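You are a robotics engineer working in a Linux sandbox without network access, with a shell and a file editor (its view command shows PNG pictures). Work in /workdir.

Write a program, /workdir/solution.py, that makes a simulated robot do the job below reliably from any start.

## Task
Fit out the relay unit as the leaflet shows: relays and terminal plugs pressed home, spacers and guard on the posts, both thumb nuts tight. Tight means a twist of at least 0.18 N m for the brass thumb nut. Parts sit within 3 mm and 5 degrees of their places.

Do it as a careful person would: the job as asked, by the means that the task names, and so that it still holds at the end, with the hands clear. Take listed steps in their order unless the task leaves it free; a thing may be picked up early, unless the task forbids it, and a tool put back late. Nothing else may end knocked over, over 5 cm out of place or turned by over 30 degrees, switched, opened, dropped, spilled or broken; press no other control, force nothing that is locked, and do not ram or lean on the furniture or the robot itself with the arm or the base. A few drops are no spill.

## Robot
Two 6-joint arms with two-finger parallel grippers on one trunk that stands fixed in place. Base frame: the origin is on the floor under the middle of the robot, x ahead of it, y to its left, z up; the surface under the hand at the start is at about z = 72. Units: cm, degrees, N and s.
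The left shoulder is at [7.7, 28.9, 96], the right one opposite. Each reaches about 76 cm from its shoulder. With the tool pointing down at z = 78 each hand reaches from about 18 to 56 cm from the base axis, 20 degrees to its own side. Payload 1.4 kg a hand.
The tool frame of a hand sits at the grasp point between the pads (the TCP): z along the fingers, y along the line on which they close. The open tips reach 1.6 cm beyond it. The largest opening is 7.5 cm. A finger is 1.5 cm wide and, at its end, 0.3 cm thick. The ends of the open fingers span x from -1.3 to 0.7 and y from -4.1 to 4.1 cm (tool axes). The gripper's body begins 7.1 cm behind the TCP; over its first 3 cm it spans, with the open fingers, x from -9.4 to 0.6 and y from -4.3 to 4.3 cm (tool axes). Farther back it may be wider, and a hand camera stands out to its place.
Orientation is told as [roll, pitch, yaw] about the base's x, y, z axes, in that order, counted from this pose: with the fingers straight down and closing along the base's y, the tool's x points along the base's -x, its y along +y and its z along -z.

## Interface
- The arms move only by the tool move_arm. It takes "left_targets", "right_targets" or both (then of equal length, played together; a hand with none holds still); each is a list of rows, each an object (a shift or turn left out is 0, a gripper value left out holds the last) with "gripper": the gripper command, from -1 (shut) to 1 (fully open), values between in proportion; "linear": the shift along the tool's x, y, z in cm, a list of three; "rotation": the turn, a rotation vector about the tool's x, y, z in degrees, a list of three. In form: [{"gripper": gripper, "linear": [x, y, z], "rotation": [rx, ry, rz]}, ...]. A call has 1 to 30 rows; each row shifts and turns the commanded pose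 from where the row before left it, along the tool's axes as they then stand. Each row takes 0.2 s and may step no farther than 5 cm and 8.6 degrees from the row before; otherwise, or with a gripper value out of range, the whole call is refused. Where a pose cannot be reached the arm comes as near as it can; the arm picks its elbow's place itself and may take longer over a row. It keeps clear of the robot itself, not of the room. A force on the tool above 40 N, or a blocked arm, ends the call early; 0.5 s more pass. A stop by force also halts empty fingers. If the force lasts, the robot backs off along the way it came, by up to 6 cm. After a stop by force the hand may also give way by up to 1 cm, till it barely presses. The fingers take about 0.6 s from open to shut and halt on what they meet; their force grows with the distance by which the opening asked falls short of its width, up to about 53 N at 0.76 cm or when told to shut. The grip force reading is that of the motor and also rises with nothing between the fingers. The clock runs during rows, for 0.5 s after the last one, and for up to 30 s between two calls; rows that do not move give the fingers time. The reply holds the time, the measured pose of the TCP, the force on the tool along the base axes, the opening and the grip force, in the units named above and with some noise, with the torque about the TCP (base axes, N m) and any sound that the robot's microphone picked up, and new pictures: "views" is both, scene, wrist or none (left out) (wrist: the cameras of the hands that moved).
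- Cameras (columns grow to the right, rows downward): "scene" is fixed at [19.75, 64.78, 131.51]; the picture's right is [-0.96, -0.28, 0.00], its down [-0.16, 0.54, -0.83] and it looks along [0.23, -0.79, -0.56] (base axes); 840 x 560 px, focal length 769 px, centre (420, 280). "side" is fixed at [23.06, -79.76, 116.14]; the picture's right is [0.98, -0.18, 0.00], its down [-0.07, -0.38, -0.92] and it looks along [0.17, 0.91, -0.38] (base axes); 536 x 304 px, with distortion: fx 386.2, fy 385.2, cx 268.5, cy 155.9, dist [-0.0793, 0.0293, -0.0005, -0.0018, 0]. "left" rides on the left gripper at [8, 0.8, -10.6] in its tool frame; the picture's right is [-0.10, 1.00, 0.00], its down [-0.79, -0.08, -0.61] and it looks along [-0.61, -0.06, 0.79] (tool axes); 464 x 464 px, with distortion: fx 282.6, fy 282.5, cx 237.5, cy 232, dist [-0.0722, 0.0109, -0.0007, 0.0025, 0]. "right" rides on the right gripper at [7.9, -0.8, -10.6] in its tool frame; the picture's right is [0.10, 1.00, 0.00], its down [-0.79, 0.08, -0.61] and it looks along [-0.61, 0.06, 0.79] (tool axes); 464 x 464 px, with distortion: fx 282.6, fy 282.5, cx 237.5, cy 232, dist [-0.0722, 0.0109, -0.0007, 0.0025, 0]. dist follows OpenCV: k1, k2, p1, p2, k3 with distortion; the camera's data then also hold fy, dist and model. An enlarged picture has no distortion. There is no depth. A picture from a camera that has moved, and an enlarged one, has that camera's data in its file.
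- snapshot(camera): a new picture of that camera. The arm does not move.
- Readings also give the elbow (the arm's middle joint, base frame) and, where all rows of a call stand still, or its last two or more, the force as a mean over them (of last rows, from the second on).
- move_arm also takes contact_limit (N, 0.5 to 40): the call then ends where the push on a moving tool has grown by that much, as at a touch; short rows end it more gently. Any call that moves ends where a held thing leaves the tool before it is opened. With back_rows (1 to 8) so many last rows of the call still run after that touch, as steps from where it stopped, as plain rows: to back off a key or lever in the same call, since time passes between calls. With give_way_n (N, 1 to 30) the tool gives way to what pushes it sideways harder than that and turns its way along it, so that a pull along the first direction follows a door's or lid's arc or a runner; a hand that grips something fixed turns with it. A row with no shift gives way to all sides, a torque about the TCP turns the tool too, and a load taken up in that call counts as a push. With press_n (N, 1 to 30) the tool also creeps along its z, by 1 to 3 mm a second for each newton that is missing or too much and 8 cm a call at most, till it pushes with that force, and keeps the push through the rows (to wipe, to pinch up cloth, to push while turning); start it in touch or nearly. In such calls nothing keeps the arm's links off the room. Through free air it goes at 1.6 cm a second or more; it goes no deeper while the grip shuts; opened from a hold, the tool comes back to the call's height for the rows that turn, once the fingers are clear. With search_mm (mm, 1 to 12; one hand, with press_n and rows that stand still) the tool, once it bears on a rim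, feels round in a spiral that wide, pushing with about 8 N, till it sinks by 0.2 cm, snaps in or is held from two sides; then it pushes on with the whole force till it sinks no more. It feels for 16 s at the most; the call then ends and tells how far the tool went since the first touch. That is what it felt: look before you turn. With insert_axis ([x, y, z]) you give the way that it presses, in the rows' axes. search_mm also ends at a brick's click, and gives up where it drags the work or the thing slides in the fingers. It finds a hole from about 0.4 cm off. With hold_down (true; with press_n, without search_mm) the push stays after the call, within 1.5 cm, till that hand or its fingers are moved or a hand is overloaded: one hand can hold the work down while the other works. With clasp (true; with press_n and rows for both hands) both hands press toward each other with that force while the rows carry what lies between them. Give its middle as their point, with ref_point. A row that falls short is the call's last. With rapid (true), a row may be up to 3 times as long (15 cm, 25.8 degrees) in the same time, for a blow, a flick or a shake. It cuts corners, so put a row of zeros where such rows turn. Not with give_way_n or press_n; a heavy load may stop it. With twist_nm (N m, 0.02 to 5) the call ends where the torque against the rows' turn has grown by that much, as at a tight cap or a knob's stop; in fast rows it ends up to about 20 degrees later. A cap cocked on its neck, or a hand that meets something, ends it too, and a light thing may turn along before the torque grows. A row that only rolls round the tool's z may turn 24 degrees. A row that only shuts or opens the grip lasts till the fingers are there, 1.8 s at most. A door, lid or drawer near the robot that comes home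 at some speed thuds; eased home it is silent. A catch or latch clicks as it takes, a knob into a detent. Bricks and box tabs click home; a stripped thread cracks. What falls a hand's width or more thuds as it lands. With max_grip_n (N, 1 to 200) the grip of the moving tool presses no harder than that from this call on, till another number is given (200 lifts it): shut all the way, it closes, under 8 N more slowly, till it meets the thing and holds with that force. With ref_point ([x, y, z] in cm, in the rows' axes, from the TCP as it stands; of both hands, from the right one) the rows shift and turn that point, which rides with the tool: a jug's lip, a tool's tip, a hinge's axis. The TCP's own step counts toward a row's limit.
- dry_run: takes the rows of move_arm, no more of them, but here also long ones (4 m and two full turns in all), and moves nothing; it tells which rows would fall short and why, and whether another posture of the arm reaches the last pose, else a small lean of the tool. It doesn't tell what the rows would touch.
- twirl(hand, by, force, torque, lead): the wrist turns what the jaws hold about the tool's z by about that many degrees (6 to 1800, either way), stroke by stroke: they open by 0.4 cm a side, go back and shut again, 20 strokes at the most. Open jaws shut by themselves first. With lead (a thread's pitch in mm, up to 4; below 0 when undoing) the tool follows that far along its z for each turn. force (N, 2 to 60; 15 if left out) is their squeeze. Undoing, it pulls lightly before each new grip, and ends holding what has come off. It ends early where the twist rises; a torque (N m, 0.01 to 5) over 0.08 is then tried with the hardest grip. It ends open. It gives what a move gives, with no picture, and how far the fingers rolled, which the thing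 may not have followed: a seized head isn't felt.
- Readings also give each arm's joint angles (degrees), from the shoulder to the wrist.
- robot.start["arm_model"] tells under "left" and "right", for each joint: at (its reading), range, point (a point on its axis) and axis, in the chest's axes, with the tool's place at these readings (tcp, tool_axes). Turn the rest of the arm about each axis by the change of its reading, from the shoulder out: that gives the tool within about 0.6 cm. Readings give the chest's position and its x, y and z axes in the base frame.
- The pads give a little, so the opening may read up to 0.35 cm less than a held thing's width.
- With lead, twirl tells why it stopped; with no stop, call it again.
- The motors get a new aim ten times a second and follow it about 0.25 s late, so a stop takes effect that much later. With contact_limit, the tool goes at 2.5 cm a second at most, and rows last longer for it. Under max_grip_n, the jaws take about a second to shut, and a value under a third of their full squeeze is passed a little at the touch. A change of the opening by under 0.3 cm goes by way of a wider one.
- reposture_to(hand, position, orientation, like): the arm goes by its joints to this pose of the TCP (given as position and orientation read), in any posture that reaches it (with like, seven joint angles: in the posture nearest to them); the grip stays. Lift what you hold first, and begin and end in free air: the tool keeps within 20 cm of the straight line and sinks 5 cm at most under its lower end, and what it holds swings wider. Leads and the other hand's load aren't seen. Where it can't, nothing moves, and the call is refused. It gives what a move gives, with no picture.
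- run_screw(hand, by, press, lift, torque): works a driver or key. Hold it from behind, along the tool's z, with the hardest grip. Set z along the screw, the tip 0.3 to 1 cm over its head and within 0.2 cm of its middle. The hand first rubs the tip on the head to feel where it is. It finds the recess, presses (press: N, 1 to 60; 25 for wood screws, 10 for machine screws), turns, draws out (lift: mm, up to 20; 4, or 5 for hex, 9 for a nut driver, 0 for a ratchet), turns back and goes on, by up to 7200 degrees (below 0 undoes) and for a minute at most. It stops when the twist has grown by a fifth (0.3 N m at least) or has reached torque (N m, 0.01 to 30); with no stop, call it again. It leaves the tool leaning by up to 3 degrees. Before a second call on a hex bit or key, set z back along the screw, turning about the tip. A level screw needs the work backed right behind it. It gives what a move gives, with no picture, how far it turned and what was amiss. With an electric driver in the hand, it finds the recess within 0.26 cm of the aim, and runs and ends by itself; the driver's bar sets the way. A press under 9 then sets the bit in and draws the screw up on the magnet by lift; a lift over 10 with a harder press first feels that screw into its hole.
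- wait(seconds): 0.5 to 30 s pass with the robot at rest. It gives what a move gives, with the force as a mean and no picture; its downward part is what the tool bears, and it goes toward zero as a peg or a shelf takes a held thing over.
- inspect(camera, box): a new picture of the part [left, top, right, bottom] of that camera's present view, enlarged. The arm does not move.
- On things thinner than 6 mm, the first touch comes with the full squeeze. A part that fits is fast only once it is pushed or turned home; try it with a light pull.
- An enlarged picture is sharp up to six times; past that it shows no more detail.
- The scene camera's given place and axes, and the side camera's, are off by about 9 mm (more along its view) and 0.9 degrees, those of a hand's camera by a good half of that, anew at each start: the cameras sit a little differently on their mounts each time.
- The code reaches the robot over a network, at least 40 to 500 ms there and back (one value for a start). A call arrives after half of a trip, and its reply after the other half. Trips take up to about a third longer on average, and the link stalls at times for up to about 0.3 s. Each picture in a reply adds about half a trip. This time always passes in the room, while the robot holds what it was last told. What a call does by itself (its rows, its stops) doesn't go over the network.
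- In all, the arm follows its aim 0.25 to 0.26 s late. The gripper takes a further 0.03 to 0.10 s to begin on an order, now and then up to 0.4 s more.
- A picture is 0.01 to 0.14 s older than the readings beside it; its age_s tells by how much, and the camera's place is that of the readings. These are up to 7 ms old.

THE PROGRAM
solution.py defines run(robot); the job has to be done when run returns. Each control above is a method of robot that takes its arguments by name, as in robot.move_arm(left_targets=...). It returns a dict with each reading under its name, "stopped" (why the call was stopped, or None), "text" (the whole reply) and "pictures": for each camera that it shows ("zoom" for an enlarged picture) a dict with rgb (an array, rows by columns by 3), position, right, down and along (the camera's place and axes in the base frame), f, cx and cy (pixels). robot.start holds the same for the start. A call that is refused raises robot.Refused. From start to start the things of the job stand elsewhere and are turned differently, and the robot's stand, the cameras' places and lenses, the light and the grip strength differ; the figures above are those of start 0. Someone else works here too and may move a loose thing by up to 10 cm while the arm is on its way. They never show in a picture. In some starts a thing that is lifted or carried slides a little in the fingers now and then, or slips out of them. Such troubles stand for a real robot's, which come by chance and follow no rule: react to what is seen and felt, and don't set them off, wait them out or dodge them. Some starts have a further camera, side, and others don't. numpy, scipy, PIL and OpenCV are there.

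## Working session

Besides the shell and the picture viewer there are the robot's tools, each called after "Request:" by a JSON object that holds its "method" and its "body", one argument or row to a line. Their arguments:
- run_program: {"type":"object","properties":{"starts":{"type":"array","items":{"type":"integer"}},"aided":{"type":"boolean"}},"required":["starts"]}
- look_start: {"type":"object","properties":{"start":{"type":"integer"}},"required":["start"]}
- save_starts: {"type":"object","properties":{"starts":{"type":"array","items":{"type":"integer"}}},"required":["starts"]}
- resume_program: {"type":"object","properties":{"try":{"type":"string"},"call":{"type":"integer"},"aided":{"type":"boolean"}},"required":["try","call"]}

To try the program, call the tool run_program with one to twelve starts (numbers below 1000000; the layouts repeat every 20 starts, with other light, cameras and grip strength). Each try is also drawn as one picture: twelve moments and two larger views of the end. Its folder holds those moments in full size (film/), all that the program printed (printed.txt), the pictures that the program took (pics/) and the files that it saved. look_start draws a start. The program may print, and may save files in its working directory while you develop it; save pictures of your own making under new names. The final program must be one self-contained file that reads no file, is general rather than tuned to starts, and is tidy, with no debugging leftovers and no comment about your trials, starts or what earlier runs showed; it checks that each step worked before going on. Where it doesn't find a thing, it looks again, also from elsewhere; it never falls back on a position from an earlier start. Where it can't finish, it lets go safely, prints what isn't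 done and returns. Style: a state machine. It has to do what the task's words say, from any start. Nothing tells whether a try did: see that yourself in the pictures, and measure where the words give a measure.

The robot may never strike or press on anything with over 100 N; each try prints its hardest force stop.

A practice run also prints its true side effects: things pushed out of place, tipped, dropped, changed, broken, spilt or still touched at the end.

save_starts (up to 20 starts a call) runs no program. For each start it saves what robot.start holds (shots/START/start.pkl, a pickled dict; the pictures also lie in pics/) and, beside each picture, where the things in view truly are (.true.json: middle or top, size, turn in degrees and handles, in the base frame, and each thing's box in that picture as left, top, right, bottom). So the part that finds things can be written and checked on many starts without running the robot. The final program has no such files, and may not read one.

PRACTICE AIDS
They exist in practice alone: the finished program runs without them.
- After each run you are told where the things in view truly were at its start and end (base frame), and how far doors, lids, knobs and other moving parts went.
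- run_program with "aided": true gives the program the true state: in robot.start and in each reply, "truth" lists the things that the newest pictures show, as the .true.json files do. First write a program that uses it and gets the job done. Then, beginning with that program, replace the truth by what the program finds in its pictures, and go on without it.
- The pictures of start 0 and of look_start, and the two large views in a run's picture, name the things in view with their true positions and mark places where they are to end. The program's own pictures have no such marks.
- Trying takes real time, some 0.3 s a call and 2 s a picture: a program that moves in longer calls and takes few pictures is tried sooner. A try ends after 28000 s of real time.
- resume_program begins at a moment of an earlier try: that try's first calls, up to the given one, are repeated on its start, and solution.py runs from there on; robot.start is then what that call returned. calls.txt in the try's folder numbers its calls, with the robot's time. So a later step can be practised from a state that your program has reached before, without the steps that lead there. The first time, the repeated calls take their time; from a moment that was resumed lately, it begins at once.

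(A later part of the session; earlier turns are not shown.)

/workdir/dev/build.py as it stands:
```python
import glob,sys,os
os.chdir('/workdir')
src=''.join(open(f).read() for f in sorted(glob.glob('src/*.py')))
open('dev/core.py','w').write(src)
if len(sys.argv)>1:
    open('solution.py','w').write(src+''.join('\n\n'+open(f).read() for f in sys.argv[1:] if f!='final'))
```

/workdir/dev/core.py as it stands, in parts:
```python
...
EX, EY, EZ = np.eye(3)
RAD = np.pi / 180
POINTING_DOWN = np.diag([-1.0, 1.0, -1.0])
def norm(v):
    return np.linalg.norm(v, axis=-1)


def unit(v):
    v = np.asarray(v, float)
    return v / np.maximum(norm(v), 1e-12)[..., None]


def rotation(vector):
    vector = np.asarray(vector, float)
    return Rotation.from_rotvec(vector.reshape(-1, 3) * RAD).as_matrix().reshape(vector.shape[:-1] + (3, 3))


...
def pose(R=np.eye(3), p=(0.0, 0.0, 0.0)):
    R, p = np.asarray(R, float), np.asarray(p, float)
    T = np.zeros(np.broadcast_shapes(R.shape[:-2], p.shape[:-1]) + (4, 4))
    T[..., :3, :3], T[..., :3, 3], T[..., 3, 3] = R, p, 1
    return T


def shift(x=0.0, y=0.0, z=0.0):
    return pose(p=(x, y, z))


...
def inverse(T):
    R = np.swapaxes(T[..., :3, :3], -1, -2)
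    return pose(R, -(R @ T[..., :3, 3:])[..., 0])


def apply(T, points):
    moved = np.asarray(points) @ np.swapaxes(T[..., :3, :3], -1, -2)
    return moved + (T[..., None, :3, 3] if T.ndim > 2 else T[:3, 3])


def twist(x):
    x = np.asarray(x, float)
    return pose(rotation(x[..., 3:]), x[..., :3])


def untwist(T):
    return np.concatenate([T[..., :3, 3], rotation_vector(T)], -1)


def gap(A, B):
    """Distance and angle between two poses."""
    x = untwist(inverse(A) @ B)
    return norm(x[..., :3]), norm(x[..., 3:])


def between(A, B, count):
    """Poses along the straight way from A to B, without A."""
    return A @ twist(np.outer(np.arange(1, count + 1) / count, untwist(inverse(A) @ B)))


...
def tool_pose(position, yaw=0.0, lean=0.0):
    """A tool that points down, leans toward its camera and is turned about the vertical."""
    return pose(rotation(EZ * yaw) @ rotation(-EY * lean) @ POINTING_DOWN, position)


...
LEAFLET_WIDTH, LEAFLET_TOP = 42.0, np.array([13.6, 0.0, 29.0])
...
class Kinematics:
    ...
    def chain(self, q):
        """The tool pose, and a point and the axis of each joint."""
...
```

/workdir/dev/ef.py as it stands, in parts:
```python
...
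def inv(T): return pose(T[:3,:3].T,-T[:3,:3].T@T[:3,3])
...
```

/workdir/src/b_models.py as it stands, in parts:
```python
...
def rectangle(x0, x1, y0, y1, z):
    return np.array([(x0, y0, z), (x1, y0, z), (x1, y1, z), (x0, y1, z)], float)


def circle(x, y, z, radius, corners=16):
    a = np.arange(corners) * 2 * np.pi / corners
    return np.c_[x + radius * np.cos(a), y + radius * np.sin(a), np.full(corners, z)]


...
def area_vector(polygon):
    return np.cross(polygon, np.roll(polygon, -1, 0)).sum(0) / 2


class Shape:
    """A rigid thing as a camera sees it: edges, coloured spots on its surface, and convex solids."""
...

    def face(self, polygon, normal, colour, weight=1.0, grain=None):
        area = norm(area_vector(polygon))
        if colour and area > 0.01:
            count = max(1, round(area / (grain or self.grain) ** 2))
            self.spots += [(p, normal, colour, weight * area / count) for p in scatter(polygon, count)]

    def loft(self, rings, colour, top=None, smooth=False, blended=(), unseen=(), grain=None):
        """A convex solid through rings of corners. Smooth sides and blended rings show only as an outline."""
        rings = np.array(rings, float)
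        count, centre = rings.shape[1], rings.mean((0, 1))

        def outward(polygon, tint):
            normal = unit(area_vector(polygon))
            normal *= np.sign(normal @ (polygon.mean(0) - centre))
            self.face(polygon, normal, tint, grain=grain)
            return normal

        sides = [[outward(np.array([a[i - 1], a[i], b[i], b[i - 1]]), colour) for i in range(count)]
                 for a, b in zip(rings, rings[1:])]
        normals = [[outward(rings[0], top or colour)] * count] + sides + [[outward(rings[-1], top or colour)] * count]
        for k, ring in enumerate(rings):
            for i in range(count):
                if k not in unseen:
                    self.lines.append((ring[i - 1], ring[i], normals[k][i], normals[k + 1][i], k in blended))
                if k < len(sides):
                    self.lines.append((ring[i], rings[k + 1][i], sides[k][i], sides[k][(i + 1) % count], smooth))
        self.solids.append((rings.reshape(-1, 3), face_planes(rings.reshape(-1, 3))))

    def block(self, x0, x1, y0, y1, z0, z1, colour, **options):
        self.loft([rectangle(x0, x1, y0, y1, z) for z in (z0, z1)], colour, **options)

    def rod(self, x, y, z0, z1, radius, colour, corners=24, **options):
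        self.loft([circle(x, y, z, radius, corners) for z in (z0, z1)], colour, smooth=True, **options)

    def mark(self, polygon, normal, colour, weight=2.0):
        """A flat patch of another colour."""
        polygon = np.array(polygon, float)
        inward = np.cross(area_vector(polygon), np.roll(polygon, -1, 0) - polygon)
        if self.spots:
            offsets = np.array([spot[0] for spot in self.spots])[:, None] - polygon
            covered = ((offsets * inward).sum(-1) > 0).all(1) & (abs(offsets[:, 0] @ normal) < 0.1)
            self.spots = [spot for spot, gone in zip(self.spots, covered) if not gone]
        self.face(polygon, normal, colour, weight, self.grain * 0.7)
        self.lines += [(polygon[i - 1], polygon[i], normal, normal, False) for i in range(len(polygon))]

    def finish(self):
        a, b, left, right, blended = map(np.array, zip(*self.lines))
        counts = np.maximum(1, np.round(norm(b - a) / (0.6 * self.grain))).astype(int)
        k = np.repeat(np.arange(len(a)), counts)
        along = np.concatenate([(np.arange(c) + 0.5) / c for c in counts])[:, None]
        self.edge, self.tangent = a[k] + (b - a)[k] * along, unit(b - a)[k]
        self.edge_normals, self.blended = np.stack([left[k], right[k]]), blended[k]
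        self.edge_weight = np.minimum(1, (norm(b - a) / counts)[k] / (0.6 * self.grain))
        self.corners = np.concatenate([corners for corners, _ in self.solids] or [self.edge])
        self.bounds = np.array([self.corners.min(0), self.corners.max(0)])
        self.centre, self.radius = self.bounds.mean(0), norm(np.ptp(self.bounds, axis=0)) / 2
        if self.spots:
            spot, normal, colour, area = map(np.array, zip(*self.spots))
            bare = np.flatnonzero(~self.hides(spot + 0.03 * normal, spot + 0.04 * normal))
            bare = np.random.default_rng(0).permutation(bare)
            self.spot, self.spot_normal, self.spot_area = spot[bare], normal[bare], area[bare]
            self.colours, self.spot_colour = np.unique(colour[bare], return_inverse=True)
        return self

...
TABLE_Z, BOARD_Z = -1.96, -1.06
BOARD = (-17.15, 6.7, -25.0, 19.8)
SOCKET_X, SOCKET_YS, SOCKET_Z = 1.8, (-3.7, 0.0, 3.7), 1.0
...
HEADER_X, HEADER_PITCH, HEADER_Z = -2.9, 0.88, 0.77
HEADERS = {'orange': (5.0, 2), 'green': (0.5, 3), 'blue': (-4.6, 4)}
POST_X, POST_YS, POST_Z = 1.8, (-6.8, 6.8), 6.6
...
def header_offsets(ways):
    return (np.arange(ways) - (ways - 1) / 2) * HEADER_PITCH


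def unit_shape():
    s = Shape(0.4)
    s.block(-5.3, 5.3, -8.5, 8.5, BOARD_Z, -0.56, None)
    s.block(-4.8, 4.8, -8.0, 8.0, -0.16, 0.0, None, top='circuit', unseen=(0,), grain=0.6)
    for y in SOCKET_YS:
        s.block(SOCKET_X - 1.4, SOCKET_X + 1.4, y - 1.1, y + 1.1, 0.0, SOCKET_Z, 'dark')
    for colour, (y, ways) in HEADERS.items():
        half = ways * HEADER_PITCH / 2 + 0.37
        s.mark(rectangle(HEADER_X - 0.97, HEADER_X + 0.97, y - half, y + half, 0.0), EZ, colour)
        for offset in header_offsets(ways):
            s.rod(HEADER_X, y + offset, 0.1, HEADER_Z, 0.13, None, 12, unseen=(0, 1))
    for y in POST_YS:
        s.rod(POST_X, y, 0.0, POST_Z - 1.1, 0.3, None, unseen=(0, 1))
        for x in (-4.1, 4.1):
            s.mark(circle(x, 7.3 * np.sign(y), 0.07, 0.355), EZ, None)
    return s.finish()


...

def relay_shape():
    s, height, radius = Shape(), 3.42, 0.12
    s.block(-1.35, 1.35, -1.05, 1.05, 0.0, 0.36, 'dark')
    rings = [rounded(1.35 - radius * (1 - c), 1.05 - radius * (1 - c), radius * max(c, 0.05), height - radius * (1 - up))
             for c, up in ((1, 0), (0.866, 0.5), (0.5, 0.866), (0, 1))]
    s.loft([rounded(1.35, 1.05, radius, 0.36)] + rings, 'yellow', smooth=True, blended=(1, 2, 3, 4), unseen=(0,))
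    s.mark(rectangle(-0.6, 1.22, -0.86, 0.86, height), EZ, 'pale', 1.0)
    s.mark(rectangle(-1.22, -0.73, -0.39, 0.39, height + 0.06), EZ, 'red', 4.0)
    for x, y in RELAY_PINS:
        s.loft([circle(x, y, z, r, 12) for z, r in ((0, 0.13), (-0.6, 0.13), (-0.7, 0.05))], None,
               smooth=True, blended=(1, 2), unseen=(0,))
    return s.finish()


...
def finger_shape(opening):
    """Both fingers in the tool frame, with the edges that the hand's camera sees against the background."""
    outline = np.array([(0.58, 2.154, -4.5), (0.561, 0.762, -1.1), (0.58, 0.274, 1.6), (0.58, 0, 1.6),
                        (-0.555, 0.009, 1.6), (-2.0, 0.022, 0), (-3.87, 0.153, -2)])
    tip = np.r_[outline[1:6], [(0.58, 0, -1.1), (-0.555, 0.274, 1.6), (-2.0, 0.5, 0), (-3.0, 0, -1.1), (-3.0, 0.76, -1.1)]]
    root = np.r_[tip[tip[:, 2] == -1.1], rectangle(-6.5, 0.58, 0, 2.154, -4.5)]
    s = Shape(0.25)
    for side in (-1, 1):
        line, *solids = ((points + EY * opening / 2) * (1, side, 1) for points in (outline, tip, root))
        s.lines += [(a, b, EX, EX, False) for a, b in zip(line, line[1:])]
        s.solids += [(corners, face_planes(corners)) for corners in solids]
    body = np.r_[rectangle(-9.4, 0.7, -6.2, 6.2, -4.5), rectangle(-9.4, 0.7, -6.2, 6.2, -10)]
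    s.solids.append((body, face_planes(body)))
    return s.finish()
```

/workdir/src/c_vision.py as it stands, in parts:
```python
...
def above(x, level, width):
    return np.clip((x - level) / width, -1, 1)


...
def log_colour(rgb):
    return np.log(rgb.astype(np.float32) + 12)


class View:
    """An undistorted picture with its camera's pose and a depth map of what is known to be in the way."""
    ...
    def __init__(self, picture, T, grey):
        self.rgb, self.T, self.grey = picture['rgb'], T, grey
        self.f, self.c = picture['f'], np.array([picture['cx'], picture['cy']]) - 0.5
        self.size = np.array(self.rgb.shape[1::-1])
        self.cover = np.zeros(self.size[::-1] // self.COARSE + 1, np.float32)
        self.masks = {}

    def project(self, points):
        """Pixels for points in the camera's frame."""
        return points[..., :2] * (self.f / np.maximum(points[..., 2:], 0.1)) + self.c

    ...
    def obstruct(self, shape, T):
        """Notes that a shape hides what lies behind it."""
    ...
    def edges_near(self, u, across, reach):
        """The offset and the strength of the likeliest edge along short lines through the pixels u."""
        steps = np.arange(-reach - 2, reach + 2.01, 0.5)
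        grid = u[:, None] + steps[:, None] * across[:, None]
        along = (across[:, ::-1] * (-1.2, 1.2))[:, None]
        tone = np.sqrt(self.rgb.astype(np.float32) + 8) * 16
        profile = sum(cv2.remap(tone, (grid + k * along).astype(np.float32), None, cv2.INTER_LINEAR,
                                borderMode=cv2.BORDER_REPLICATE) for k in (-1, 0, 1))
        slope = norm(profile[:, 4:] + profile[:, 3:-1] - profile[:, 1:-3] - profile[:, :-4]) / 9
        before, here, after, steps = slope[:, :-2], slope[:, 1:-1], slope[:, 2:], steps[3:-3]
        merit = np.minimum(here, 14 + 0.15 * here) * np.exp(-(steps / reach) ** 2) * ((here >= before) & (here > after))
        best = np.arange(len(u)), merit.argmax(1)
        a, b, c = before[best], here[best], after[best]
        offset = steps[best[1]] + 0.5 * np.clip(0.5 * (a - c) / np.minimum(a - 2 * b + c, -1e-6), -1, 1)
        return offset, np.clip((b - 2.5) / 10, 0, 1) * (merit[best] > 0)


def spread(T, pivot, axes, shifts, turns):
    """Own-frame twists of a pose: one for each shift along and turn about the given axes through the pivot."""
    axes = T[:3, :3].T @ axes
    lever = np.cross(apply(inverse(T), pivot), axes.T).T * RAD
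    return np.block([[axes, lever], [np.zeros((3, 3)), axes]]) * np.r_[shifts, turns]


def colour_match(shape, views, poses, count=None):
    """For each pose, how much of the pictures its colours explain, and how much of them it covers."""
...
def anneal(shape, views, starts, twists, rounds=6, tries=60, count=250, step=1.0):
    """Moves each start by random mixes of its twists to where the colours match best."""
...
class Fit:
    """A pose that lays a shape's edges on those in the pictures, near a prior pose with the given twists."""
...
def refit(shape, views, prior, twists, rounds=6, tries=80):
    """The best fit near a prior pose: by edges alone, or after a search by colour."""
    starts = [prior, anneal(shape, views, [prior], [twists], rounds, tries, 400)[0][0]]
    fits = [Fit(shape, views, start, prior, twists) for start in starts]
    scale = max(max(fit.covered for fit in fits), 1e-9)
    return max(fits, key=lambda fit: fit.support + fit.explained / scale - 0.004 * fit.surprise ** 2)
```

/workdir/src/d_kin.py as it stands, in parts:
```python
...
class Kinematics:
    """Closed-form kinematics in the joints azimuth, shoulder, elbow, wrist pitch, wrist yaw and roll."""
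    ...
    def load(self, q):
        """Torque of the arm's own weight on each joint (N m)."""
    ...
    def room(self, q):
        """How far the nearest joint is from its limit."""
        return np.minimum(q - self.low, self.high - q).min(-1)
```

View /workdir/view/a.png

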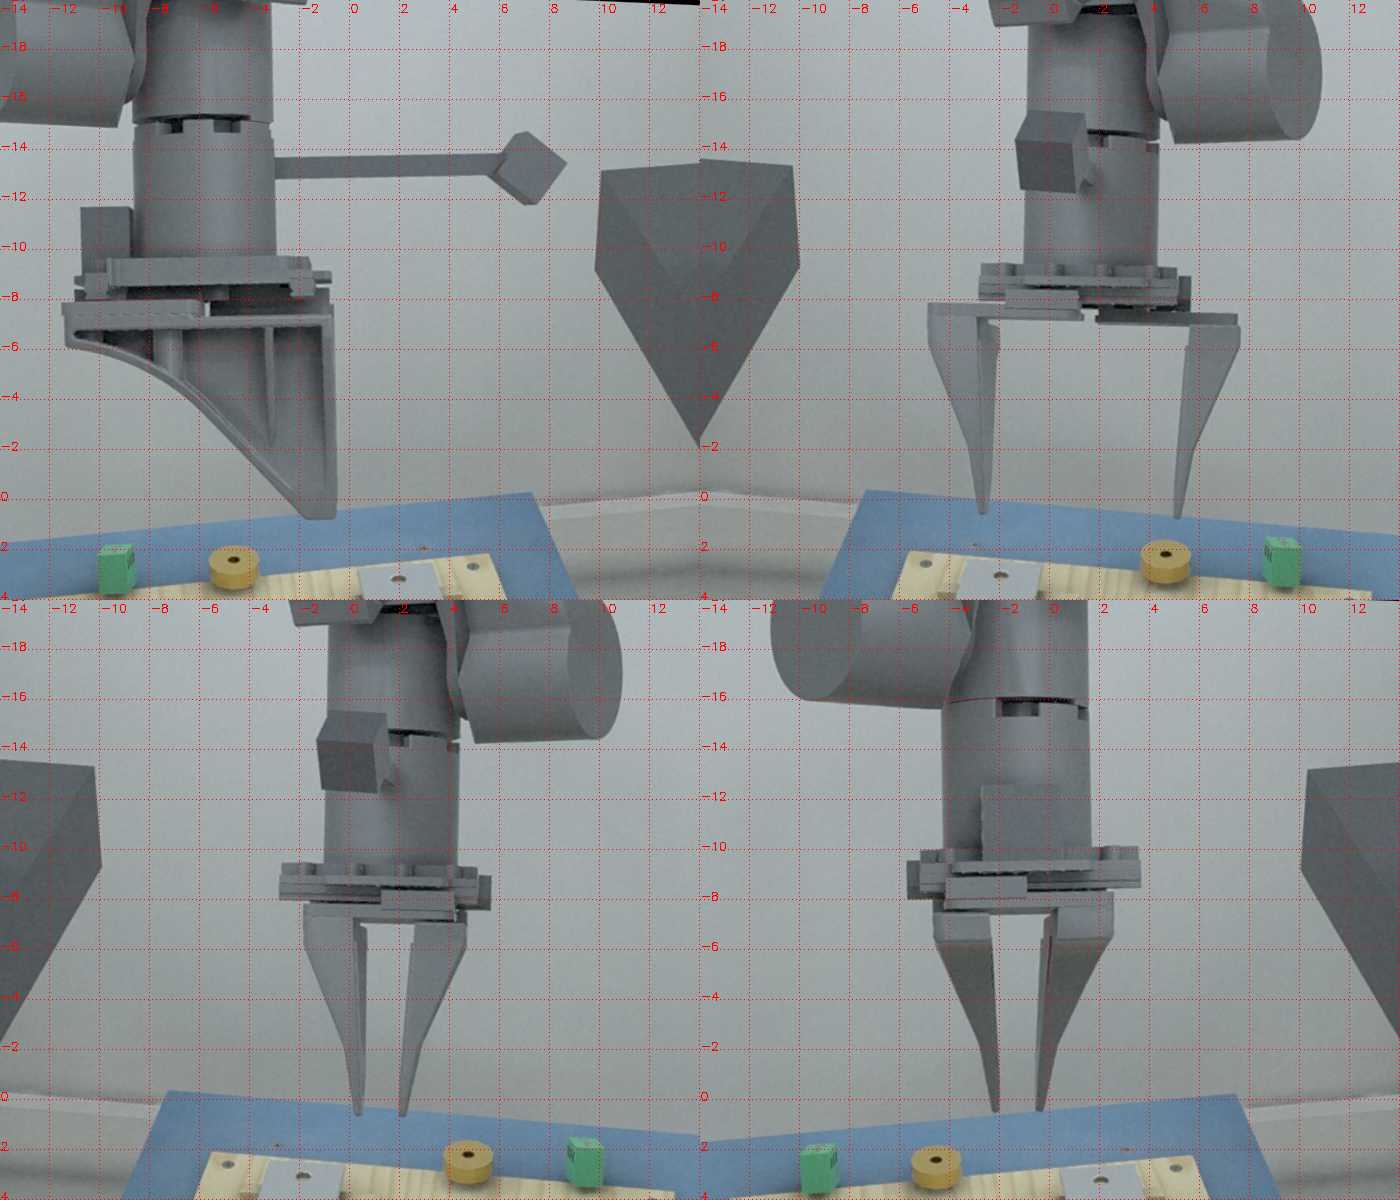

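```bash
cd /workdir/src && python3 - <<'EOF'
import re
s=open('b_models.py').read()
s=s.replace("""                if k not in unseen:
                    self.lines.append((ring[i - 1], ring[i], normals[k][i], normals[k + 1][i], k in blended))
                if k < len(sides):
                    self.lines.append((ring[i], rings[k + 1][i], sides[k][i], sides[k][(i + 1) % count], smooth))""",
"""                if k not in unseen:
                    self.line(ring[i - 1], ring[i], normals[k][i], normals[k + 1][i], k in blended)
                if k < len(sides):
                    self.line(ring[i], rings[k + 1][i], sides[k][i], sides[k][(i + 1) % count], smooth)""")
s=s.replace("""    def face(self, polygon, normal, colour, weight=1.0, grain=None):
        area = norm(area_vector(polygon))
        if colour and area > 0.01:
            count = max(1, round(area / (grain or self.grain) ** 2))
""","""    def line(self, a, b, left, right, blended=False):
        self.lines.append((a, b, left, right, blended, norm(b - a) / (0.6 * self.grain)))

    def face(self, polygon, normal, colour, weight=1.0, fineness=1.0):
        area = norm(area_vector(polygon))
        if colour and area > 0.01:
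            count = max(1, round(area * fineness / self.grain ** 2))
""")
s=s.replace("unseen=(), grain=None):","unseen=()):").replace("self.face(polygon, normal, tint, grain=grain)","self.face(polygon, normal, tint)")
s=s.replace("""        self.face(polygon, normal, colour, weight, self.grain * 0.7)
        self.lines += [(polygon[i - 1], polygon[i], normal, normal, False) for i in range(len(polygon))]
""","""        self.face(polygon, normal, colour, weight, 2)
        for i in range(len(polygon)):
            self.line(polygon[i - 1], polygon[i], normal, normal)
""")
s=s.replace("""        a, b, left, right, blended = map(np.array, zip(*self.lines))
        counts = np.maximum(1, np.round(norm(b - a) / (0.6 * self.grain))).astype(int)
""","""        a, b, left, right, blended, length = map(np.array, zip(*self.lines))
        counts = np.maximum(1, np.round(length)).astype(int)
""").replace("np.minimum(1, (norm(b - a) / counts)[k] / (0.6 * self.grain))","np.minimum(1, length / counts)[k]")
s=s.replace("""        s.lines += [(a, b, EX, EX, False) for a, b in zip(line, line[1:])]
""","""        for a, b in zip(line, line[1:]):
            s.line(a, b, EX, EX)
""")
a=s.index("def unit_shape");b=s.index("def relay_shape")
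s=s[:a]+'''def fixture_shape():
    """The bare relay unit on its wooden board."""
    s = Shape(1.2)
    s.block(*BOARD, TABLE_Z, BOARD_Z, None)
    s.face(rectangle(*BOARD, BOARD_Z), EZ, 'wood', 0.15, 0.25)
    s.grain = 0.45
    s.block(-5.3, 5.3, -8.5, 8.5, BOARD_Z, -0.56, None)
    s.block(-4.8, 4.8, -8.0, 8.0, -0.16, 0.0, None, unseen=(0,))
    s.face(rectangle(-4.8, 4.8, -8.0, 8.0, 0.0), EZ, 'circuit', 1.0, 0.5)
    for y in SOCKET_YS:
        s.block(SOCKET_X - 1.4, SOCKET_X + 1.4, y - 1.1, y + 1.1, 0.0, SOCKET_Z, 'dark')
    for colour, (y, ways) in HEADERS.items():
        half = ways * HEADER_PITCH / 2 + 0.37
        s.mark(rectangle(HEADER_X - 0.97, HEADER_X + 0.97, y - half, y + half, 0.0), EZ, colour)
        for offset in header_offsets(ways):
            s.rod(HEADER_X, y + offset, 0.1, HEADER_Z, 0.13, None, 12, unseen=(0, 1))
    for y in POST_YS:
        s.rod(POST_X, y, 0.0, POST_Z - 1.1, 0.3, None, unseen=(0, 1))
        for x in (-4.1, 4.1):
            s.mark(circle(x, 7.3 * np.sign(y), 0.07, 0.355), EZ, None)
    return s.finish()


'''+s[b:]
s=s.replace("rectangle(-9.4, 0.7, -6.2, 6.2, -4.5), rectangle(-9.4, 0.7, -6.2, 6.2, -10)","rectangle(-9.4, 0.7, -6.2, 6.2, -5.8), rectangle(-9.4, 0.7, -6.2, 6.2, -10)")
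s=s.replace("rectangle(-6.5, 0.58, 0, 2.154, -4.5)]","rectangle(-6.5, 0.58, 0, 2.154, -4.5), rectangle(-9.4, 0.58, 0, 2.4, -5.8)]")
open('b_models.py','w').write(s)
EOF
cat >> d_kin.py <<'EOF'


class Calibration:
    """Where the tool and its camera truly are in the work frame, learnt from sightings of the unit.

    The parameters are joint offsets, the joints' sag under load, the pose of the arm's base and the camera's mount.
    """

    SIGMA = np.r_[[2.0] * 6, 0.01, 0.15, 0.25, 0.6, 0.6, 0.01, 4.0, 4.0, 0.8, 0.6, 0.6, 0.6, [0.4] * 3, [0.5] * 3]

    def __init__(self, kinematics, mount):
        self.kinematics, self.mount = kinematics, mount
        self.origin = np.array([48.0, -3.0, 74.0])
        self.sigma = self.SIGMA.copy()
        self.x, self.covariance = np.zeros(24), np.diag(self.sigma ** 2)
        self.sightings = []

    def frame(self, x):
        base = self.kinematics.base
        return pose(p=base - self.origin) @ twist(x[12:18]) @ pose(p=-base)

    def bend(self, q, x):
        return x[:6] + x[6:12] * self.kinematics.load(q)

    def tool(self, q, x=None):
        x = self.x if x is None else x
        return self.frame(x) @ self.kinematics.tool(q + self.bend(q, x))

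    def camera(self, q, x=None):
        x = self.x if x is None else x
        return self.tool(q, x) @ self.mount @ twist(x[18:])

    def joints(self, T):
        """The joint readings at which the tool is at T."""
        q = self.kinematics.joints(inverse(self.frame(self.x)) @ T)
        return q - self.bend(q - self.bend(q, self.x), self.x)

    def slopes(self, q):
        """How the unit seems to shift and turn with each parameter."""
        camera = self.camera(q)
        return np.stack([untwist(camera @ inverse(self.camera(q, self.x + step))) / 1e-3
                         for step in np.eye(24) * 1e-3], -1)

    def slack(self, q):
        """Covariance of what the parameters cannot explain."""
        twists = spread(np.eye(4), self.tool(q)[:3, 3], np.eye(3), [0.06] * 3, [0.16] * 3)
        return twists @ twists.T

    def doubt(self, q):
        """Twists by which the unit may seem to be off in a picture taken at q."""
        J = self.slopes(q)
        return np.linalg.cholesky(J @ self.covariance @ J.T + self.slack(q))

    def add(self, q, camera, information):
        noise = np.linalg.inv(information + 1e-3 * np.eye(6)) + self.slack(q)
        self.sightings.append((q, camera, np.linalg.inv(np.linalg.cholesky(noise))))
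        self.solve()

    def solve(self):
        q, cameras, whiten = map(np.array, zip(*self.sightings))
        for k in range(3):
            miss = (whiten @ untwist(self.camera(q) @ inverse(cameras))[..., None])[..., 0]
            trust = 1 / (1 + (miss ** 2).sum(1) / 20) if k else np.ones(len(q))
            J = whiten @ self.slopes(q)
            self.covariance = np.linalg.inv(np.einsum('n,nij,nik', trust, J, J) + np.diag(self.sigma ** -2))
            self.x = self.x + self.covariance @ (np.einsum('n,nij,ni', trust, J, miss) - self.x / self.sigma ** 2)

    def fix_mount(self, mount):
        self.mount, self.x[18:], self.sigma[18:] = mount, 0, (0.02, 0.02, 0.02, 0.1, 0.1, 0.1)
        self.solve()
EOF
cat > e_arm.py <<'EOF'


# ---------------------------------------------------------------------- arms

class Setback(Exception):
    """A step did not work out; the job goes on from a fresh look."""


class Arm:
    """One arm with its gripper and camera. Poses are true poses in the work frame."""

    FRICTION = np.array([0.14, 0.32, 0.2, 0.1, 0.18, 0.17])
    OPEN = 7.5

    def __init__(self, robot, side):
        self.robot, self.side, self.sign = robot, side, 1 if side == 'left' else -1
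        self.kinematics = Kinematics(robot.start, side)
        self.note(robot.start)
        self.trail = np.zeros(6)
        picture = robot.start['pictures'][side]
        axes = Rotation.from_matrix(np.array([picture['right'], picture['down'], picture['along']]).T)
        mount = inverse(self.kinematics.tool(self.q)) @ pose(axes.as_matrix(), picture['position'])
        self.calibration = Calibration(self.kinematics, mount)
        self.lens = View(picture, np.eye(4), None)
        self.grey = np.median(log_colour(picture['rgb'][400:460, 150:310]), axis=(0, 1))

    def note(self, reply):
        self.reply = reply
        R = Rotation.from_euler('xyz', reply[self.side + '_orientation'], degrees=True).as_matrix()
        self.q = self.kinematics.joints(pose(R @ POINTING_DOWN, reply[self.side + '_position']))
        self.width = reply[self.side + '_gripper_width']

    @property
    def tool(self):
        return self.calibration.tool(self.q)

    @property
    def mount(self):
        return self.calibration.mount @ twist(self.calibration.x[18:])

    def reach(self, T):
        """Degrees to spare on the joint that is nearest to its limit at these poses."""
        return self.kinematics.room(self.calibration.joints(T) - (0, 0, 12, 0, 0, 0))

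    def send(self, rows, **options):
        for first in range(0, len(rows), 30):
            self.note(self.robot.move_arm(**{self.side + '_targets': rows[first:first + 30]}, **options))
            if self.reply['stopped'] or 'out of reach' in self.reply['text']:
                self.trail = np.zeros(6)
                return False
        return True

    def follow(self, path, opening=None, **options):
        """Goes through joint readings, a row each, aiming ahead of every joint by its friction."""
        start, lead, rows = self.q, self.trail, []
        aim = self.kinematics.tool(start + lead)
        for q, step in zip(path, np.diff(np.r_[[start], path], axis=0)):
            lead = lead + np.minimum(1, abs(step) / 0.12) * (np.sign(step) * self.FRICTION - lead)
            move = untwist(inverse(aim) @ self.kinematics.tool(q + lead))
            aim = aim @ twist(move)
            rows.append({'linear': move[:3].tolist(), 'rotation': move[3:].tolist()})
        if opening is not None:
            rows[0]['gripper'] = self.grip_command(opening)
        arrived = self.send(rows, **options)
        if arrived:
            self.trail = np.clip(path[-1] + lead - self.q, -self.FRICTION, self.FRICTION)
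        return arrived

    def joint_way(self, start, end, pace=2.6):
        """Joint readings, a row apart, straight through joint space."""
        poses = self.kinematics.tool(np.linspace(start, end, 21))
        distance, angle = gap(poses[:-1], poses[1:])
        count = int(20 * max(distance.max() / pace, angle.max() / 7)) + 1
        return np.linspace(start, end, count + 1)[1:]

    def straight_way(self, start, end, pace):
        """Joint readings, a row apart, along a straight line of the tool."""
        distance, angle = gap(start, end)
        return self.calibration.joints(between(start, end, int(max(distance / pace, angle / 5)) + 1))

    def move(self, T, pace=1.0, **options):
        return self.follow(self.straight_way(self.tool, T, pace), **options)

    def settle(self, T, point=(0, 0, 0), tolerance=(0.05, 0.05, 0.15), tries=6):
        """Nudges the tool till a point that rides with it is where T puts it."""
        for _ in range(tries):
            if norm((apply(self.tool, point) - apply(T, point)) / tolerance) < 1 and gap(self.tool, T)[1] < 0.8:
                return True
            self.move(T)
        return False

    def grip_command(self, opening):
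        return float(np.clip(2 * opening / self.OPEN - 1, -1, 1))

    def grip(self, opening, **options):
        self.send([{'gripper': self.grip_command(opening)}], **options)

    def look(self, point=None, radius=None):
        """A picture of the camera's whole view, or of the ball with this radius round a point."""
        camera, size = self.calibration.camera(self.q), self.lens.size
        box = [0, 0, *size]
        if point is not None:
            X = apply(inverse(camera), point)
            half = int(np.clip(self.lens.f * radius * norm(X) / max(X[2], 1) ** 2, size.min() / 12, size.min() / 2))
            u = self.lens.project(X) - self.lens.c
            u = self.lens.c + u / (1 + 0.065 * (u @ u) / self.lens.f ** 2)
            u = np.clip(u, half, size - half).astype(int)
            box = [*(u - half), *(u + half)]
        picture = self.robot.inspect(camera=self.side, box=[int(edge) for edge in box])['pictures']['zoom']
        view = View(picture, camera, self.grey)
        view.obstruct(finger_shape(self.width), self.tool)
        return view

    def find_mount(self, views):
        """Measures the camera's place on the hand from the outline of the open fingers."""
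        median = np.minimum(np.median([view.rgb for view in views], axis=0), 175).astype(np.uint8)
        view = View({'rgb': median, 'f': views[0].f, 'cx': views[0].c[0] + 0.5, 'cy': views[0].c[1] + 0.5},
                    self.calibration.mount, self.grey)
        fingers = finger_shape(self.width)
        fingers.solids = []
        twists = spread(np.eye(4), view.T[:3, 3], np.eye(3), [0.6] * 3, [0.4] * 3)
        starts = twist(np.random.default_rng(0).normal(size=(16, 6)) * (0.35, 0.35, 0.35, 0, 0, 0))
        fit = max((Fit(fingers, [view], start, np.eye(4), twists, (12, 7, 4, 3)) for start in starts),
                  key=lambda fit: fit.support)
        if fit.support > 0.5:
            self.calibration.fix_mount(inverse(fit.T) @ view.T)
        return fit.support > 0.5
EOF
python3 - <<'EOF'
s=open('/workdir/src/c_vision.py').read()
s=s.replace("""        self.masks = {}
""","""        self.masks, self.tone = {}, None
""").replace("""        tone = np.sqrt(self.rgb.astype(np.float32) + 8) * 16
        profile = sum(cv2.remap(tone,""","""        if self.tone is None:
            self.tone = np.sqrt(self.rgb.astype(np.float32) + 8) * 16
        profile = sum(cv2.remap(self.tone,""")
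open('/workdir/src/c_vision.py','w').write(s)
EOF
cd /workdir; python3 dev/build.py; cd dev; cat > t8.py <<'EOF'
from dv import *
# where the parts lie, in the unit's frame
P=[];L=[]
for i in range(20):
    th={}
    for f in glob.glob(f'../shots/{i}/pics/*.true.json'):
        for t in json.load(open(f))['things']: th[(t['name'],tuple(t['centre']))]=t
    U=[t for t in th.values() if t['name']=='relay unit'][0]['centre']
    P+=[np.array(t['centre'])-[U[0],U[1],74] for t in th.values() if 'unit' not in t['name']]
    L+=[np.r_[np.array(t['centre'])[:2]-U[:2],t['yaw']] for t in th.values() if 'leaflet' in t['name']]
    print(i,U[:2],len(th),end='; ')
P=np.array(P);print(P.min(0),P.max(0),np.percentile(P,[5,95],axis=0));print(np.array(L).T)
EOF
python3 t8.py; python3 cal3b.py | grep -A3 "tool offs" | cut -c1-400
```

```text
0 [48.7, -0.3] 13; 1 [48.7, -0.3] 13; 2 [43.7, -5.3] 13; 3 [43.7, -5.3] 13; 4 [48.7, 4.7] 13; 5 [48.7, 4.7] 13; 6 [53.7, -5.3] 13; 7 [43.7, -5.3] 13; 8 [53.7, -0.3] 13; 9 [48.7, 4.7] 13; 10 [43.7, 4.7] 13; 11 [43.7, 4.7] 13; 12 [48.7, -0.3] 13; 13 [43.7, -0.3] 13; 14 [53.7, -10.3] 13; 15 [43.7, -10.3] 13; 16 [48.7, -5.3] 13; 17 [43.7, -10.3] 13; 18 [43.7, 4.7] 13; 19 [43.7, -0.3] 13; [-20.10 -29.30 -1.40] [15.50 23.40 1.30] [[-19.40 -26.11 -1.40]
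 [8.70 21.61 1.30]]
[[18.20 18.20 18.30 17.70 18.40 18.20 18.80 18.20 18.90 17.90 18.10 18.20 18.80 18.00 17.10 15.00 16.90 14.80 18.10 17.10]
 [-2.50 -2.50 0.70 -7.10 -4.40 -2.50 -5.10 -2.50 -2.70 -2.20 -4.80 -2.50 -5.60 -5.10 -4.20 -7.60 -3.90 1.40 -3.80 0.60]
 [-90.00 -90.00 -89.00 -91.00 -91.00 -90.00 -90.00 -90.00 -90.00 -91.00 -91.00 -90.00 -91.00 -92.00 -87.00 -88.00 -89.00 -92.00 -92.00 -90.00]]
right tool offs+sag+base [0.07  0.065 0.042 0.097 0.196 0.123]
    [-0.06 -0.26  0.74  0.79 -0.15 -0.44  0.05 -0.63 -0.5  -0.81 -0.17 -0.23  0.09 -0.12  0.43  1.61  0.69  3.34  0.73 -1.41  0.55 -2.33 -0.01]
right tool sag+base+lash [0.056 0.042 0.038 0.092 0.187 0.096]
    [-0.13 -0.14  0.51  0.77 -0.17 -0.49  0.   -0.45 -0.69 -0.85 -0.07 -0.27  0.08 -0.08  0.4   1.05  0.55  2.8   0.82 -1.37  0.26 -2.01 -0.03 -0.37 -0.03  0.13  0.13 -0.33 -0.1 ]
--
left tool offs+sag+base [0.055 0.065 0.02  0.092 0.097 0.126]
    [ 0.09 -0.   -0.04 -0.71  0.87  0.89  0.37  0.34  0.69 -0.66  0.57  0.11  0.04  0.11  0.41  0.57  0.26 -1.09 -0.63 -0.23  0.28 -1.57 -0.02]
left tool sag+base+lash [0.041 0.037 0.021 0.071 0.098 0.106]
    [ 0.11  0.29 -0.26 -0.77  0.87  0.87  0.36  0.68  0.41 -0.7   0.59  0.08  0.01  0.16  0.19  0.35 -0.22 -1.39 -0.35 -0.24  0.44 -1.35 -0.03 -0.38 -0.1  -0.08 -0.07 -0.27 -0.18]
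```

```bash
cd /workdir/src && cat > f_space.py <<'EOF'


# ---------------------------------------------------------------- free space

def hand_balls():
    """Balls that fill the hand, as centres in the tool frame, radii, and the side each moves to as it opens."""
    levels = np.array([1.55, 1.15, 0.7, 0.2, -0.4, -1.1, -2.0, -3.0, -4.1, -5.2, -6.5])
    backs = np.interp(-levels, (-1.6, 3.5, 4.6, 5.2), (-0.55, -5.3, -7.0, -9.5))
    outers = np.interp(-levels, (-1.6, 1.1, 4.5, 5.3), (0.27, 0.76, 2.15, 2.4))
    balls = []
    for z, back, outer in zip(levels, backs, outers):
        spacing = np.interp(-z, (-1.6, 1.0, 5.0), (0.4, 0.6, 1.3))
        for x in np.linspace(back, 0.58, int((0.58 - back) / spacing) + 2):
            for y in np.linspace(0, outer, int(outer / spacing + 1.4)) if z < 0.5 else (outer - 0.05,):
                balls += [(x, side * y, z, np.interp(-z, (-1.0, 2.0, 5.0), (0.03, 0.15, 0.45)), side) for side in (-1, 1)]
    balls += [(x, y, -7.3, 1.0, 0) for x in np.linspace(-9, 0, 6) for y in np.linspace(-4, 4, 6)]
    balls += [(x, y, -12.4, 1.6 if x > 7 else 0.8, 0) for x in (2, 4, 6, 8.2) for y in (-1.2, 1.2)]
    balls += [(x, y, z, 1.0, 0) for x, y, _ in circle(-4.4, 0, 0, 3, 8) for z in (-11, -15)]
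    balls = np.array(balls)
    return balls[:, :3], balls[:, 3], balls[:, 4]


HAND_CENTRES, HAND_RADII, HAND_SIDES = hand_balls()


def hand_points(opening):
    return HAND_CENTRES + np.outer(HAND_SIDES, EY) * opening / 2


def box_corners(x0, x1, y0, y1, z0, z1):
    return np.r_[rectangle(x0, x1, y0, y1, z0), rectangle(x0, x1, y0, y1, z1)]


class Space:
    """Distances to whatever stands on the table, and to the leaflet."""

    CELL = 0.15
    LOW = np.array([-27.0, -39.0, TABLE_Z])
    SIZE = np.array([320, 480, 84])

    def __init__(self, solids, leaflet):
        self.from_work = inverse(leaflet)
        levels = np.zeros(self.SIZE[:2], np.uint8)
        for corners in sorted(solids, key=lambda corners: corners[:, 2].max()):
            cells = (corners - self.LOW) / self.CELL
            outline = cv2.convexHull(np.round(cells[:, 1::-1] * 16).astype(np.int32))
            cv2.fillConvexPoly(levels, outline, round(max(cells[:, 2].max(), 0)), shift=4)
        self.heights = levels * self.CELL + TABLE_Z
        self.squares = np.full(np.roll(self.SIZE, 1), 255, np.uint8)
        done = 0
        for top in np.unique(levels):
            flat = cv2.distanceTransform((levels < top).astype(np.uint8), cv2.DIST_L2, 5)
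            flat = np.minimum(np.maximum(flat - 0.3, 0) ** 2, 255).astype(np.uint8)
            for z in range(done, min(int(top) + 16, self.SIZE[2])):
                cv2.min(self.squares[z], cv2.add(flat, max(z - int(top), 0) ** 2), self.squares[z])
            done = int(top) + 1

    def cells(self, points):
        return np.moveaxis(np.clip((points - self.LOW) / self.CELL + 0.5, 0, self.SIZE - 1).astype(int), -1, 0)

    def ground(self, points):
        x, y, _ = self.cells(points)
        return self.heights[x, y]

    def from_leaflet(self, points):
        x, y, z = np.moveaxis(apply(self.from_work, points), -1, 0)
        run, _, rise = unit(LEAFLET_TOP)
        return np.maximum(np.maximum(run * z - rise * x, abs(y) - LEAFLET_WIDTH / 2), z - LEAFLET_TOP[2]) - 0.4

    def distance(self, points):
        x, y, z = self.cells(points)
        squares = self.squares[z, x, y]
        return np.minimum(np.where(squares == 255, 9, np.sqrt(squares.astype(np.float32)) * self.CELL),
                          self.from_leaflet(points))

    def clearance(self, arm, tools, opening, every=1):
        """The least gap between the hand and anything else, for each tool pose."""
        points = apply(tools, hand_points(opening)[::every])
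        trunk = np.maximum(points[..., 0] + arm.calibration.origin[0] - 18.5, abs(points[..., 1]) - 45)
        _, joints, axes = arm.kinematics.chain(arm.calibration.joints(tools))
        motor = joints[..., 4, :] + 7 * axes[..., 4, :] - arm.calibration.origin
        return np.minimum((np.minimum(self.distance(points), trunk) - HAND_RADII[::every]).min(-1),
                          self.from_leaflet(motor) - 3.5)
EOF
cat > g_bench.py <<'EOF'


# ----------------------------------------------------------------- the bench

class Bench:
    """The arms and what is known of the things on the table."""

    FITTINGS = [box_corners(x - 0.35, x + 0.35, y - 0.35, y + 0.35, 0, POST_Z) for x, y in ((POST_X, y) for y in POST_YS)]

    def __init__(self, robot):
        self.robot = robot
        self.arms = [Arm(robot, 'right'), Arm(robot, 'left')]
        self.fixture = fixture_shape()
        self.leaflet = shift(7, -3, TABLE_Z)
        self.parts = []
        self.active = None

    def space(self, without=None):
        solids = [corners for corners, _ in self.fixture.solids] + self.FITTINGS
        solids += [apply(part.T, part.kind.hull) for part in self.parts if part is not without and part.T is not None]
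        return Space(solids, self.leaflet)

    # -- moving about

    def park(self, arm):
        rest = arm.kinematics.joints(tool_pose((27, 43 * arm.sign, 100), -arm.sign * 5))
        if abs(arm.q - rest).max() > 3:
            self.travel(arm, arm.calibration.tool(rest), arm.OPEN)
        if self.active is arm:
            self.active = None

    def use(self, arm):
        """Only one arm is over the table at a time."""
        if self.active not in (arm, None):
            self.park(self.active)
        self.active = arm

    def travel(self, arm, goal, opening=None, load=None, space=None):
        """Takes the tool to a pose in free air, over everything on the way. A load is given as points in the tool frame."""
        space = space or self.space()
        start, end = arm.q, arm.calibration.joints(goal)
        best = None
        for lift in (0, 3, 6, 10, 15, 22):
            raised = [np.clip(q + np.array([0, lift, 0, lift, 0, 0]), arm.kinematics.low, arm.kinematics.high - 2)
                      for q in (start, end)]
            stops = [start] + raised * (lift > 0) + [end]
            path = np.concatenate([arm.joint_way(a, b, 1.0) for a, b in zip(stops, stops[1:])])
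            tools = arm.calibration.tool(path)
            room = space.clearance(arm, tools, max(arm.width, opening or 0))
            if load is not None:
                room = np.minimum(room, space.distance(apply(tools, load)).min(-1))
            away = np.minimum(*(norm(tools[:, :3, 3] - T[:3, 3]) for T in (arm.tool, goal)))
            margin = (room - np.minimum(0.1 + 0.25 * away, 2.0)).min()
            if best is None or margin > best[0] + 0.05:
                best = margin, stops
            if margin > 0:
                break
        path = np.concatenate([arm.joint_way(a, b) for a, b in zip(best[1], best[1][1:])])
        path = np.r_[path[:-1], np.linspace(np.r_[[start], path][-2], end, 4)[1:]]
        if not arm.follow(path, opening):
            raise Setback('the %s arm was held up on its way' % arm.side)

    def viewpoint(self, arm, point, distance, yaw=None, lean=0.0, space=None):
        """A reachable tool pose that has the point in the clear part of the picture, and how far it is off the wish."""
        space = space or self.space()
        outward = point + arm.calibration.origin - arm.kinematics.base
        bearing = np.arctan2(outward[1], outward[0]) / RAD
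        wished = bearing / 2 if yaw is None else yaw
        yaws, leans, far = (a.ravel() for a in np.meshgrid(bearing + np.arange(-105, 106, 15.0), np.arange(-20, 46, 5.0),
                                                           distance * np.array([1, 0.85, 1.2])))
        tools = pose(rotation(np.outer(yaws, EZ)) @ rotation(np.outer(leans, -EY)) @ POINTING_DOWN)
        sight = apply(arm.mount, np.outer(far, unit((0, -0.27, 1))))
        tools[:, :3, 3] = point - (tools[:, :3, :3] @ sight[..., None])[..., 0]
        cost = abs((yaws - wished + 180) % 360 - 180) / 30 + abs(leans - lean) / 10 + abs(far / distance - 1) * 6
        order = np.argsort(cost)
        order = order[arm.reach(tools[order]) > 4][:150]
        if len(order):
            order = order[space.clearance(arm, tools[order], arm.OPEN, 3) > 1.8]
        return (tools[order[0]], cost[order[0]]) if len(order) else (None, np.inf)

    # -- finding the unit

    def sight_unit(self, arm, view, start=None):
        """Fits the unit in a picture and improves the arm's calibration with it."""
        twists = arm.calibration.doubt(arm.q)
        if start is None:
            fit = refit(self.fixture, [view], np.eye(4), twists)
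        else:
            fit = Fit(self.fixture, [view], start, np.eye(4), twists, (12, 8, 5, 3, 2.5))
        if fit.support < 0.45 or fit.match < 0.4 or fit.seen < 60:
            return None
        view.T = inverse(fit.T) @ view.T
        arm.calibration.add(arm.q, view.T, fit.information)
        return fit

    def search_unit(self, arm, view):
        """Finds the unit in a picture without knowing where it stands."""
        grid = pose(p=[(x, y, 0) for x in np.arange(-15, 16, 1.5) for y in np.arange(-18, 19, 1.5)])
        starts = grid[np.argsort(-colour_match(self.fixture, [view], grid, 500)[0])[:4]]
        twists = [spread(T, view.T[:3, 3], np.eye(3), (1.5, 1.5, 1.0), (2.5, 2.5, 3)) for T in starts]
        poses, merits = anneal(self.fixture, [view], starts, twists, 9, 90, 600)
        return self.sight_unit(arm, view, poses[merits.argmax()])

    def calibrate(self, arm):
        """Looks at the unit from above and from close by. Returns the pictures from above."""
        self.use(arm)
        for x, y, z, yaw in ((39, 10, 95, -15), (34, 0, 98, -20), (42, 20, 92, -45), (34, 20, 98, 0)):
            arm.follow(arm.joint_way(arm.q, arm.kinematics.joints(tool_pose((x, y * arm.sign, z), yaw * arm.sign))), arm.OPEN)
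            view = arm.look()
            if self.search_unit(arm, view):
                break
        else:
            return None
        views = [view]
        for x, y, distance, yaw, lean in ((-11, 6, 32, -20, -5), (-9, 17, 32, 0, -5), (3, 15, 30, -10, 5), (0, 0, 22, -60, 10),
                                          (0, 0, 19, 0, 30), (0, 0, 22, 30, 20)):
            tool, _ = self.viewpoint(arm, np.array([x, y * arm.sign, 0.0]), distance, yaw * arm.sign, lean)
            if tool is not None:
                self.travel(arm, tool)
                views.append(arm.look())
                self.sight_unit(arm, views[-1])
        return views if arm.find_mount(views) else None
EOF
cd /workdir; cat > dev/hook.py <<'EOF'
import pickle,time,zlib
np.set_printoptions(precision=2,suppress=True,linewidth=220,formatter={'float':lambda x:f'{x:.2f}'})
LOG=open('log.pkl','ab');TXT=open('out.txt','a')
def say(*a): print(*a,file=TXT,flush=True)
def keep(**k): pickle.dump(k,LOG);LOG.flush()
_look=Arm.look;NPIC=[0]
def look(self,point=None,radius=None):
    v=_look(self,point,radius);v.n=NPIC[0];NPIC[0]+=1
    keep(kind='pic',n=v.n,side=self.side,png=cv2.imencode('.png',v.rgb)[1],f=v.f,c=v.c,T=v.T,grey=v.grey,q=self.q,tool=self.tool,width=self.width,trail=self.trail,point=point,truth=self.reply.get('truth'))
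    return v
Arm.look=look
_sight=Bench.sight_unit
def sight(self,arm,view,start=None):
    T0=view.T;t=time.process_time();f=_sight(self,arm,view,start)
    if f is None: say('pic',view.n,'UNIT NOT SEEN')
    else:
        say('pic',view.n,arm.side,'unit',untwist(f.T),'sup %.2f match %.2f seen %d surprise %.1f'%(f.support,f.match,f.seen,f.surprise),'cpu %.2f'%(time.process_time()-t))
        keep(kind='unit',n=view.n,side=arm.side,q=arm.q,camera=view.T,information=f.information,trail=arm.trail)
    return f
Bench.sight_unit=sight
_mount=Arm.find_mount
def mount_(self,views):
    m=self.calibration.mount;ok=_mount(self,views);say('mount',ok,untwist(inverse(m)@self.calibration.mount),'x',self.calibration.x[:18]);keep(kind='mount',side=self.side,nominal=m,mount=self.calibration.mount);return ok
Arm.find_mount=mount_
EOF
cat > dev/exp1.py <<'EOF'
def run(robot):
    keep(kind='start',start={k:v for k,v in robot.start.items() if k!='pictures'})
    b=Bench(robot)
    for arm in b.arms[::-1]: b.park(arm)
    truth={}
    for arm in b.arms:
        views=b.calibrate(arm)
        if not views: say('CALIBRATION FAILED');continue
        U=[t for t in robot.start['truth'] if t['name']=='relay unit'][0]['centre']
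        things=[t for t in robot.start['truth'] if 'unit' not in t['name'] and (t['centre'][1]-U[1])*arm.sign>-2]
        for y,lean in((-11,-5),(3,10)):
            tool,_=b.viewpoint(arm,np.array([y,14.*arm.sign,0]),30,None,lean);b.travel(arm,tool);b.sight_unit(arm,arm.look())
            for t in things:
                c=np.array(t['centre'])-[U[0],U[1],73.96]
                if (c[0]<-4)==(y<0): arm.look(c,max(t['size'])/2+1.5)
EOF
python3 dev/build.py dev/hook.py dev/exp1.py
```

```text
(no output)
```

Request:
{"method": "run_program", "body": {
  "starts": [6],
  "aided": true
}}

```text
start 6: the program ran to its end; ended at 66 s after 50 calls; force stops 0; side effects: none; picture: runs/009_start6/film.png
truly, at the start (base frame, cm): white spacer middle [55.4, 10.0, 75.3], turned 168.0 degrees; white spacer middle [45.6, 5.2, 75.3], turned -131.0 degrees; relay guard middle [43.0, -19.2, 74.6], turned -96.0 degrees; yellow relay middle [63.3, 10.1, 73.3], turned 92.0 degrees; yellow relay middle [45.2, 9.8, 75.0], turned 115.0 degrees; yellow relay middle [55.6, -29.4, 75.0], turned -103.0 degrees; orange terminal plug middle [45.8, 17.6, 73.0], turned -35.0 degrees; green terminal plug middle [40.3, 6.5, 73.9], turned -17.0 degrees; blue terminal plug middle [53.6, -23.8, 73.9], turned -52.0 degrees; brass thumb nut middle [37.9, -1.8, 73.5], turned -166.0 degrees; brass thumb nut middle [36.7, -10.3, 73.5], turned 132.0 degrees; relay unit middle [53.7, -5.3, 76.7], turned -90.0 degrees; relay unit leaflet middle [72.5, -10.4, 86.5], turned -90.0 degrees
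truly, at the end (base frame, cm): white spacer middle [55.4, 10.0, 75.3], turned 168.0 degrees; white spacer middle [45.6, 5.2, 75.3], turned -131.0 degrees; relay guard middle [43.0, -19.2, 74.6], turned -96.0 degrees; yellow relay middle [63.3, 10.1, 73.3], turned 92.0 degrees; yellow relay middle [45.2, 9.8, 75.0], turned 115.0 degrees; yellow relay middle [55.6, -29.4, 75.0], turned -103.0 degrees; orange terminal plug middle [45.8, 17.6, 73.0], turned -35.0 degrees; green terminal plug middle [40.3, 6.5, 73.9], turned -17.0 degrees; blue terminal plug middle [53.6, -23.8, 73.9], turned -52.0 degrees; brass thumb nut middle [37.9, -1.8, 73.5], turned -166.0 degrees; brass thumb nut middle [36.7, -10.3, 73.5], turned 132.0 degrees; relay unit middle [53.7, -5.3, 76.7], turned -90.0 degrees; relay unit leaflet middle [72.5, -10.4, 86.5], turned -90.0 degrees
```

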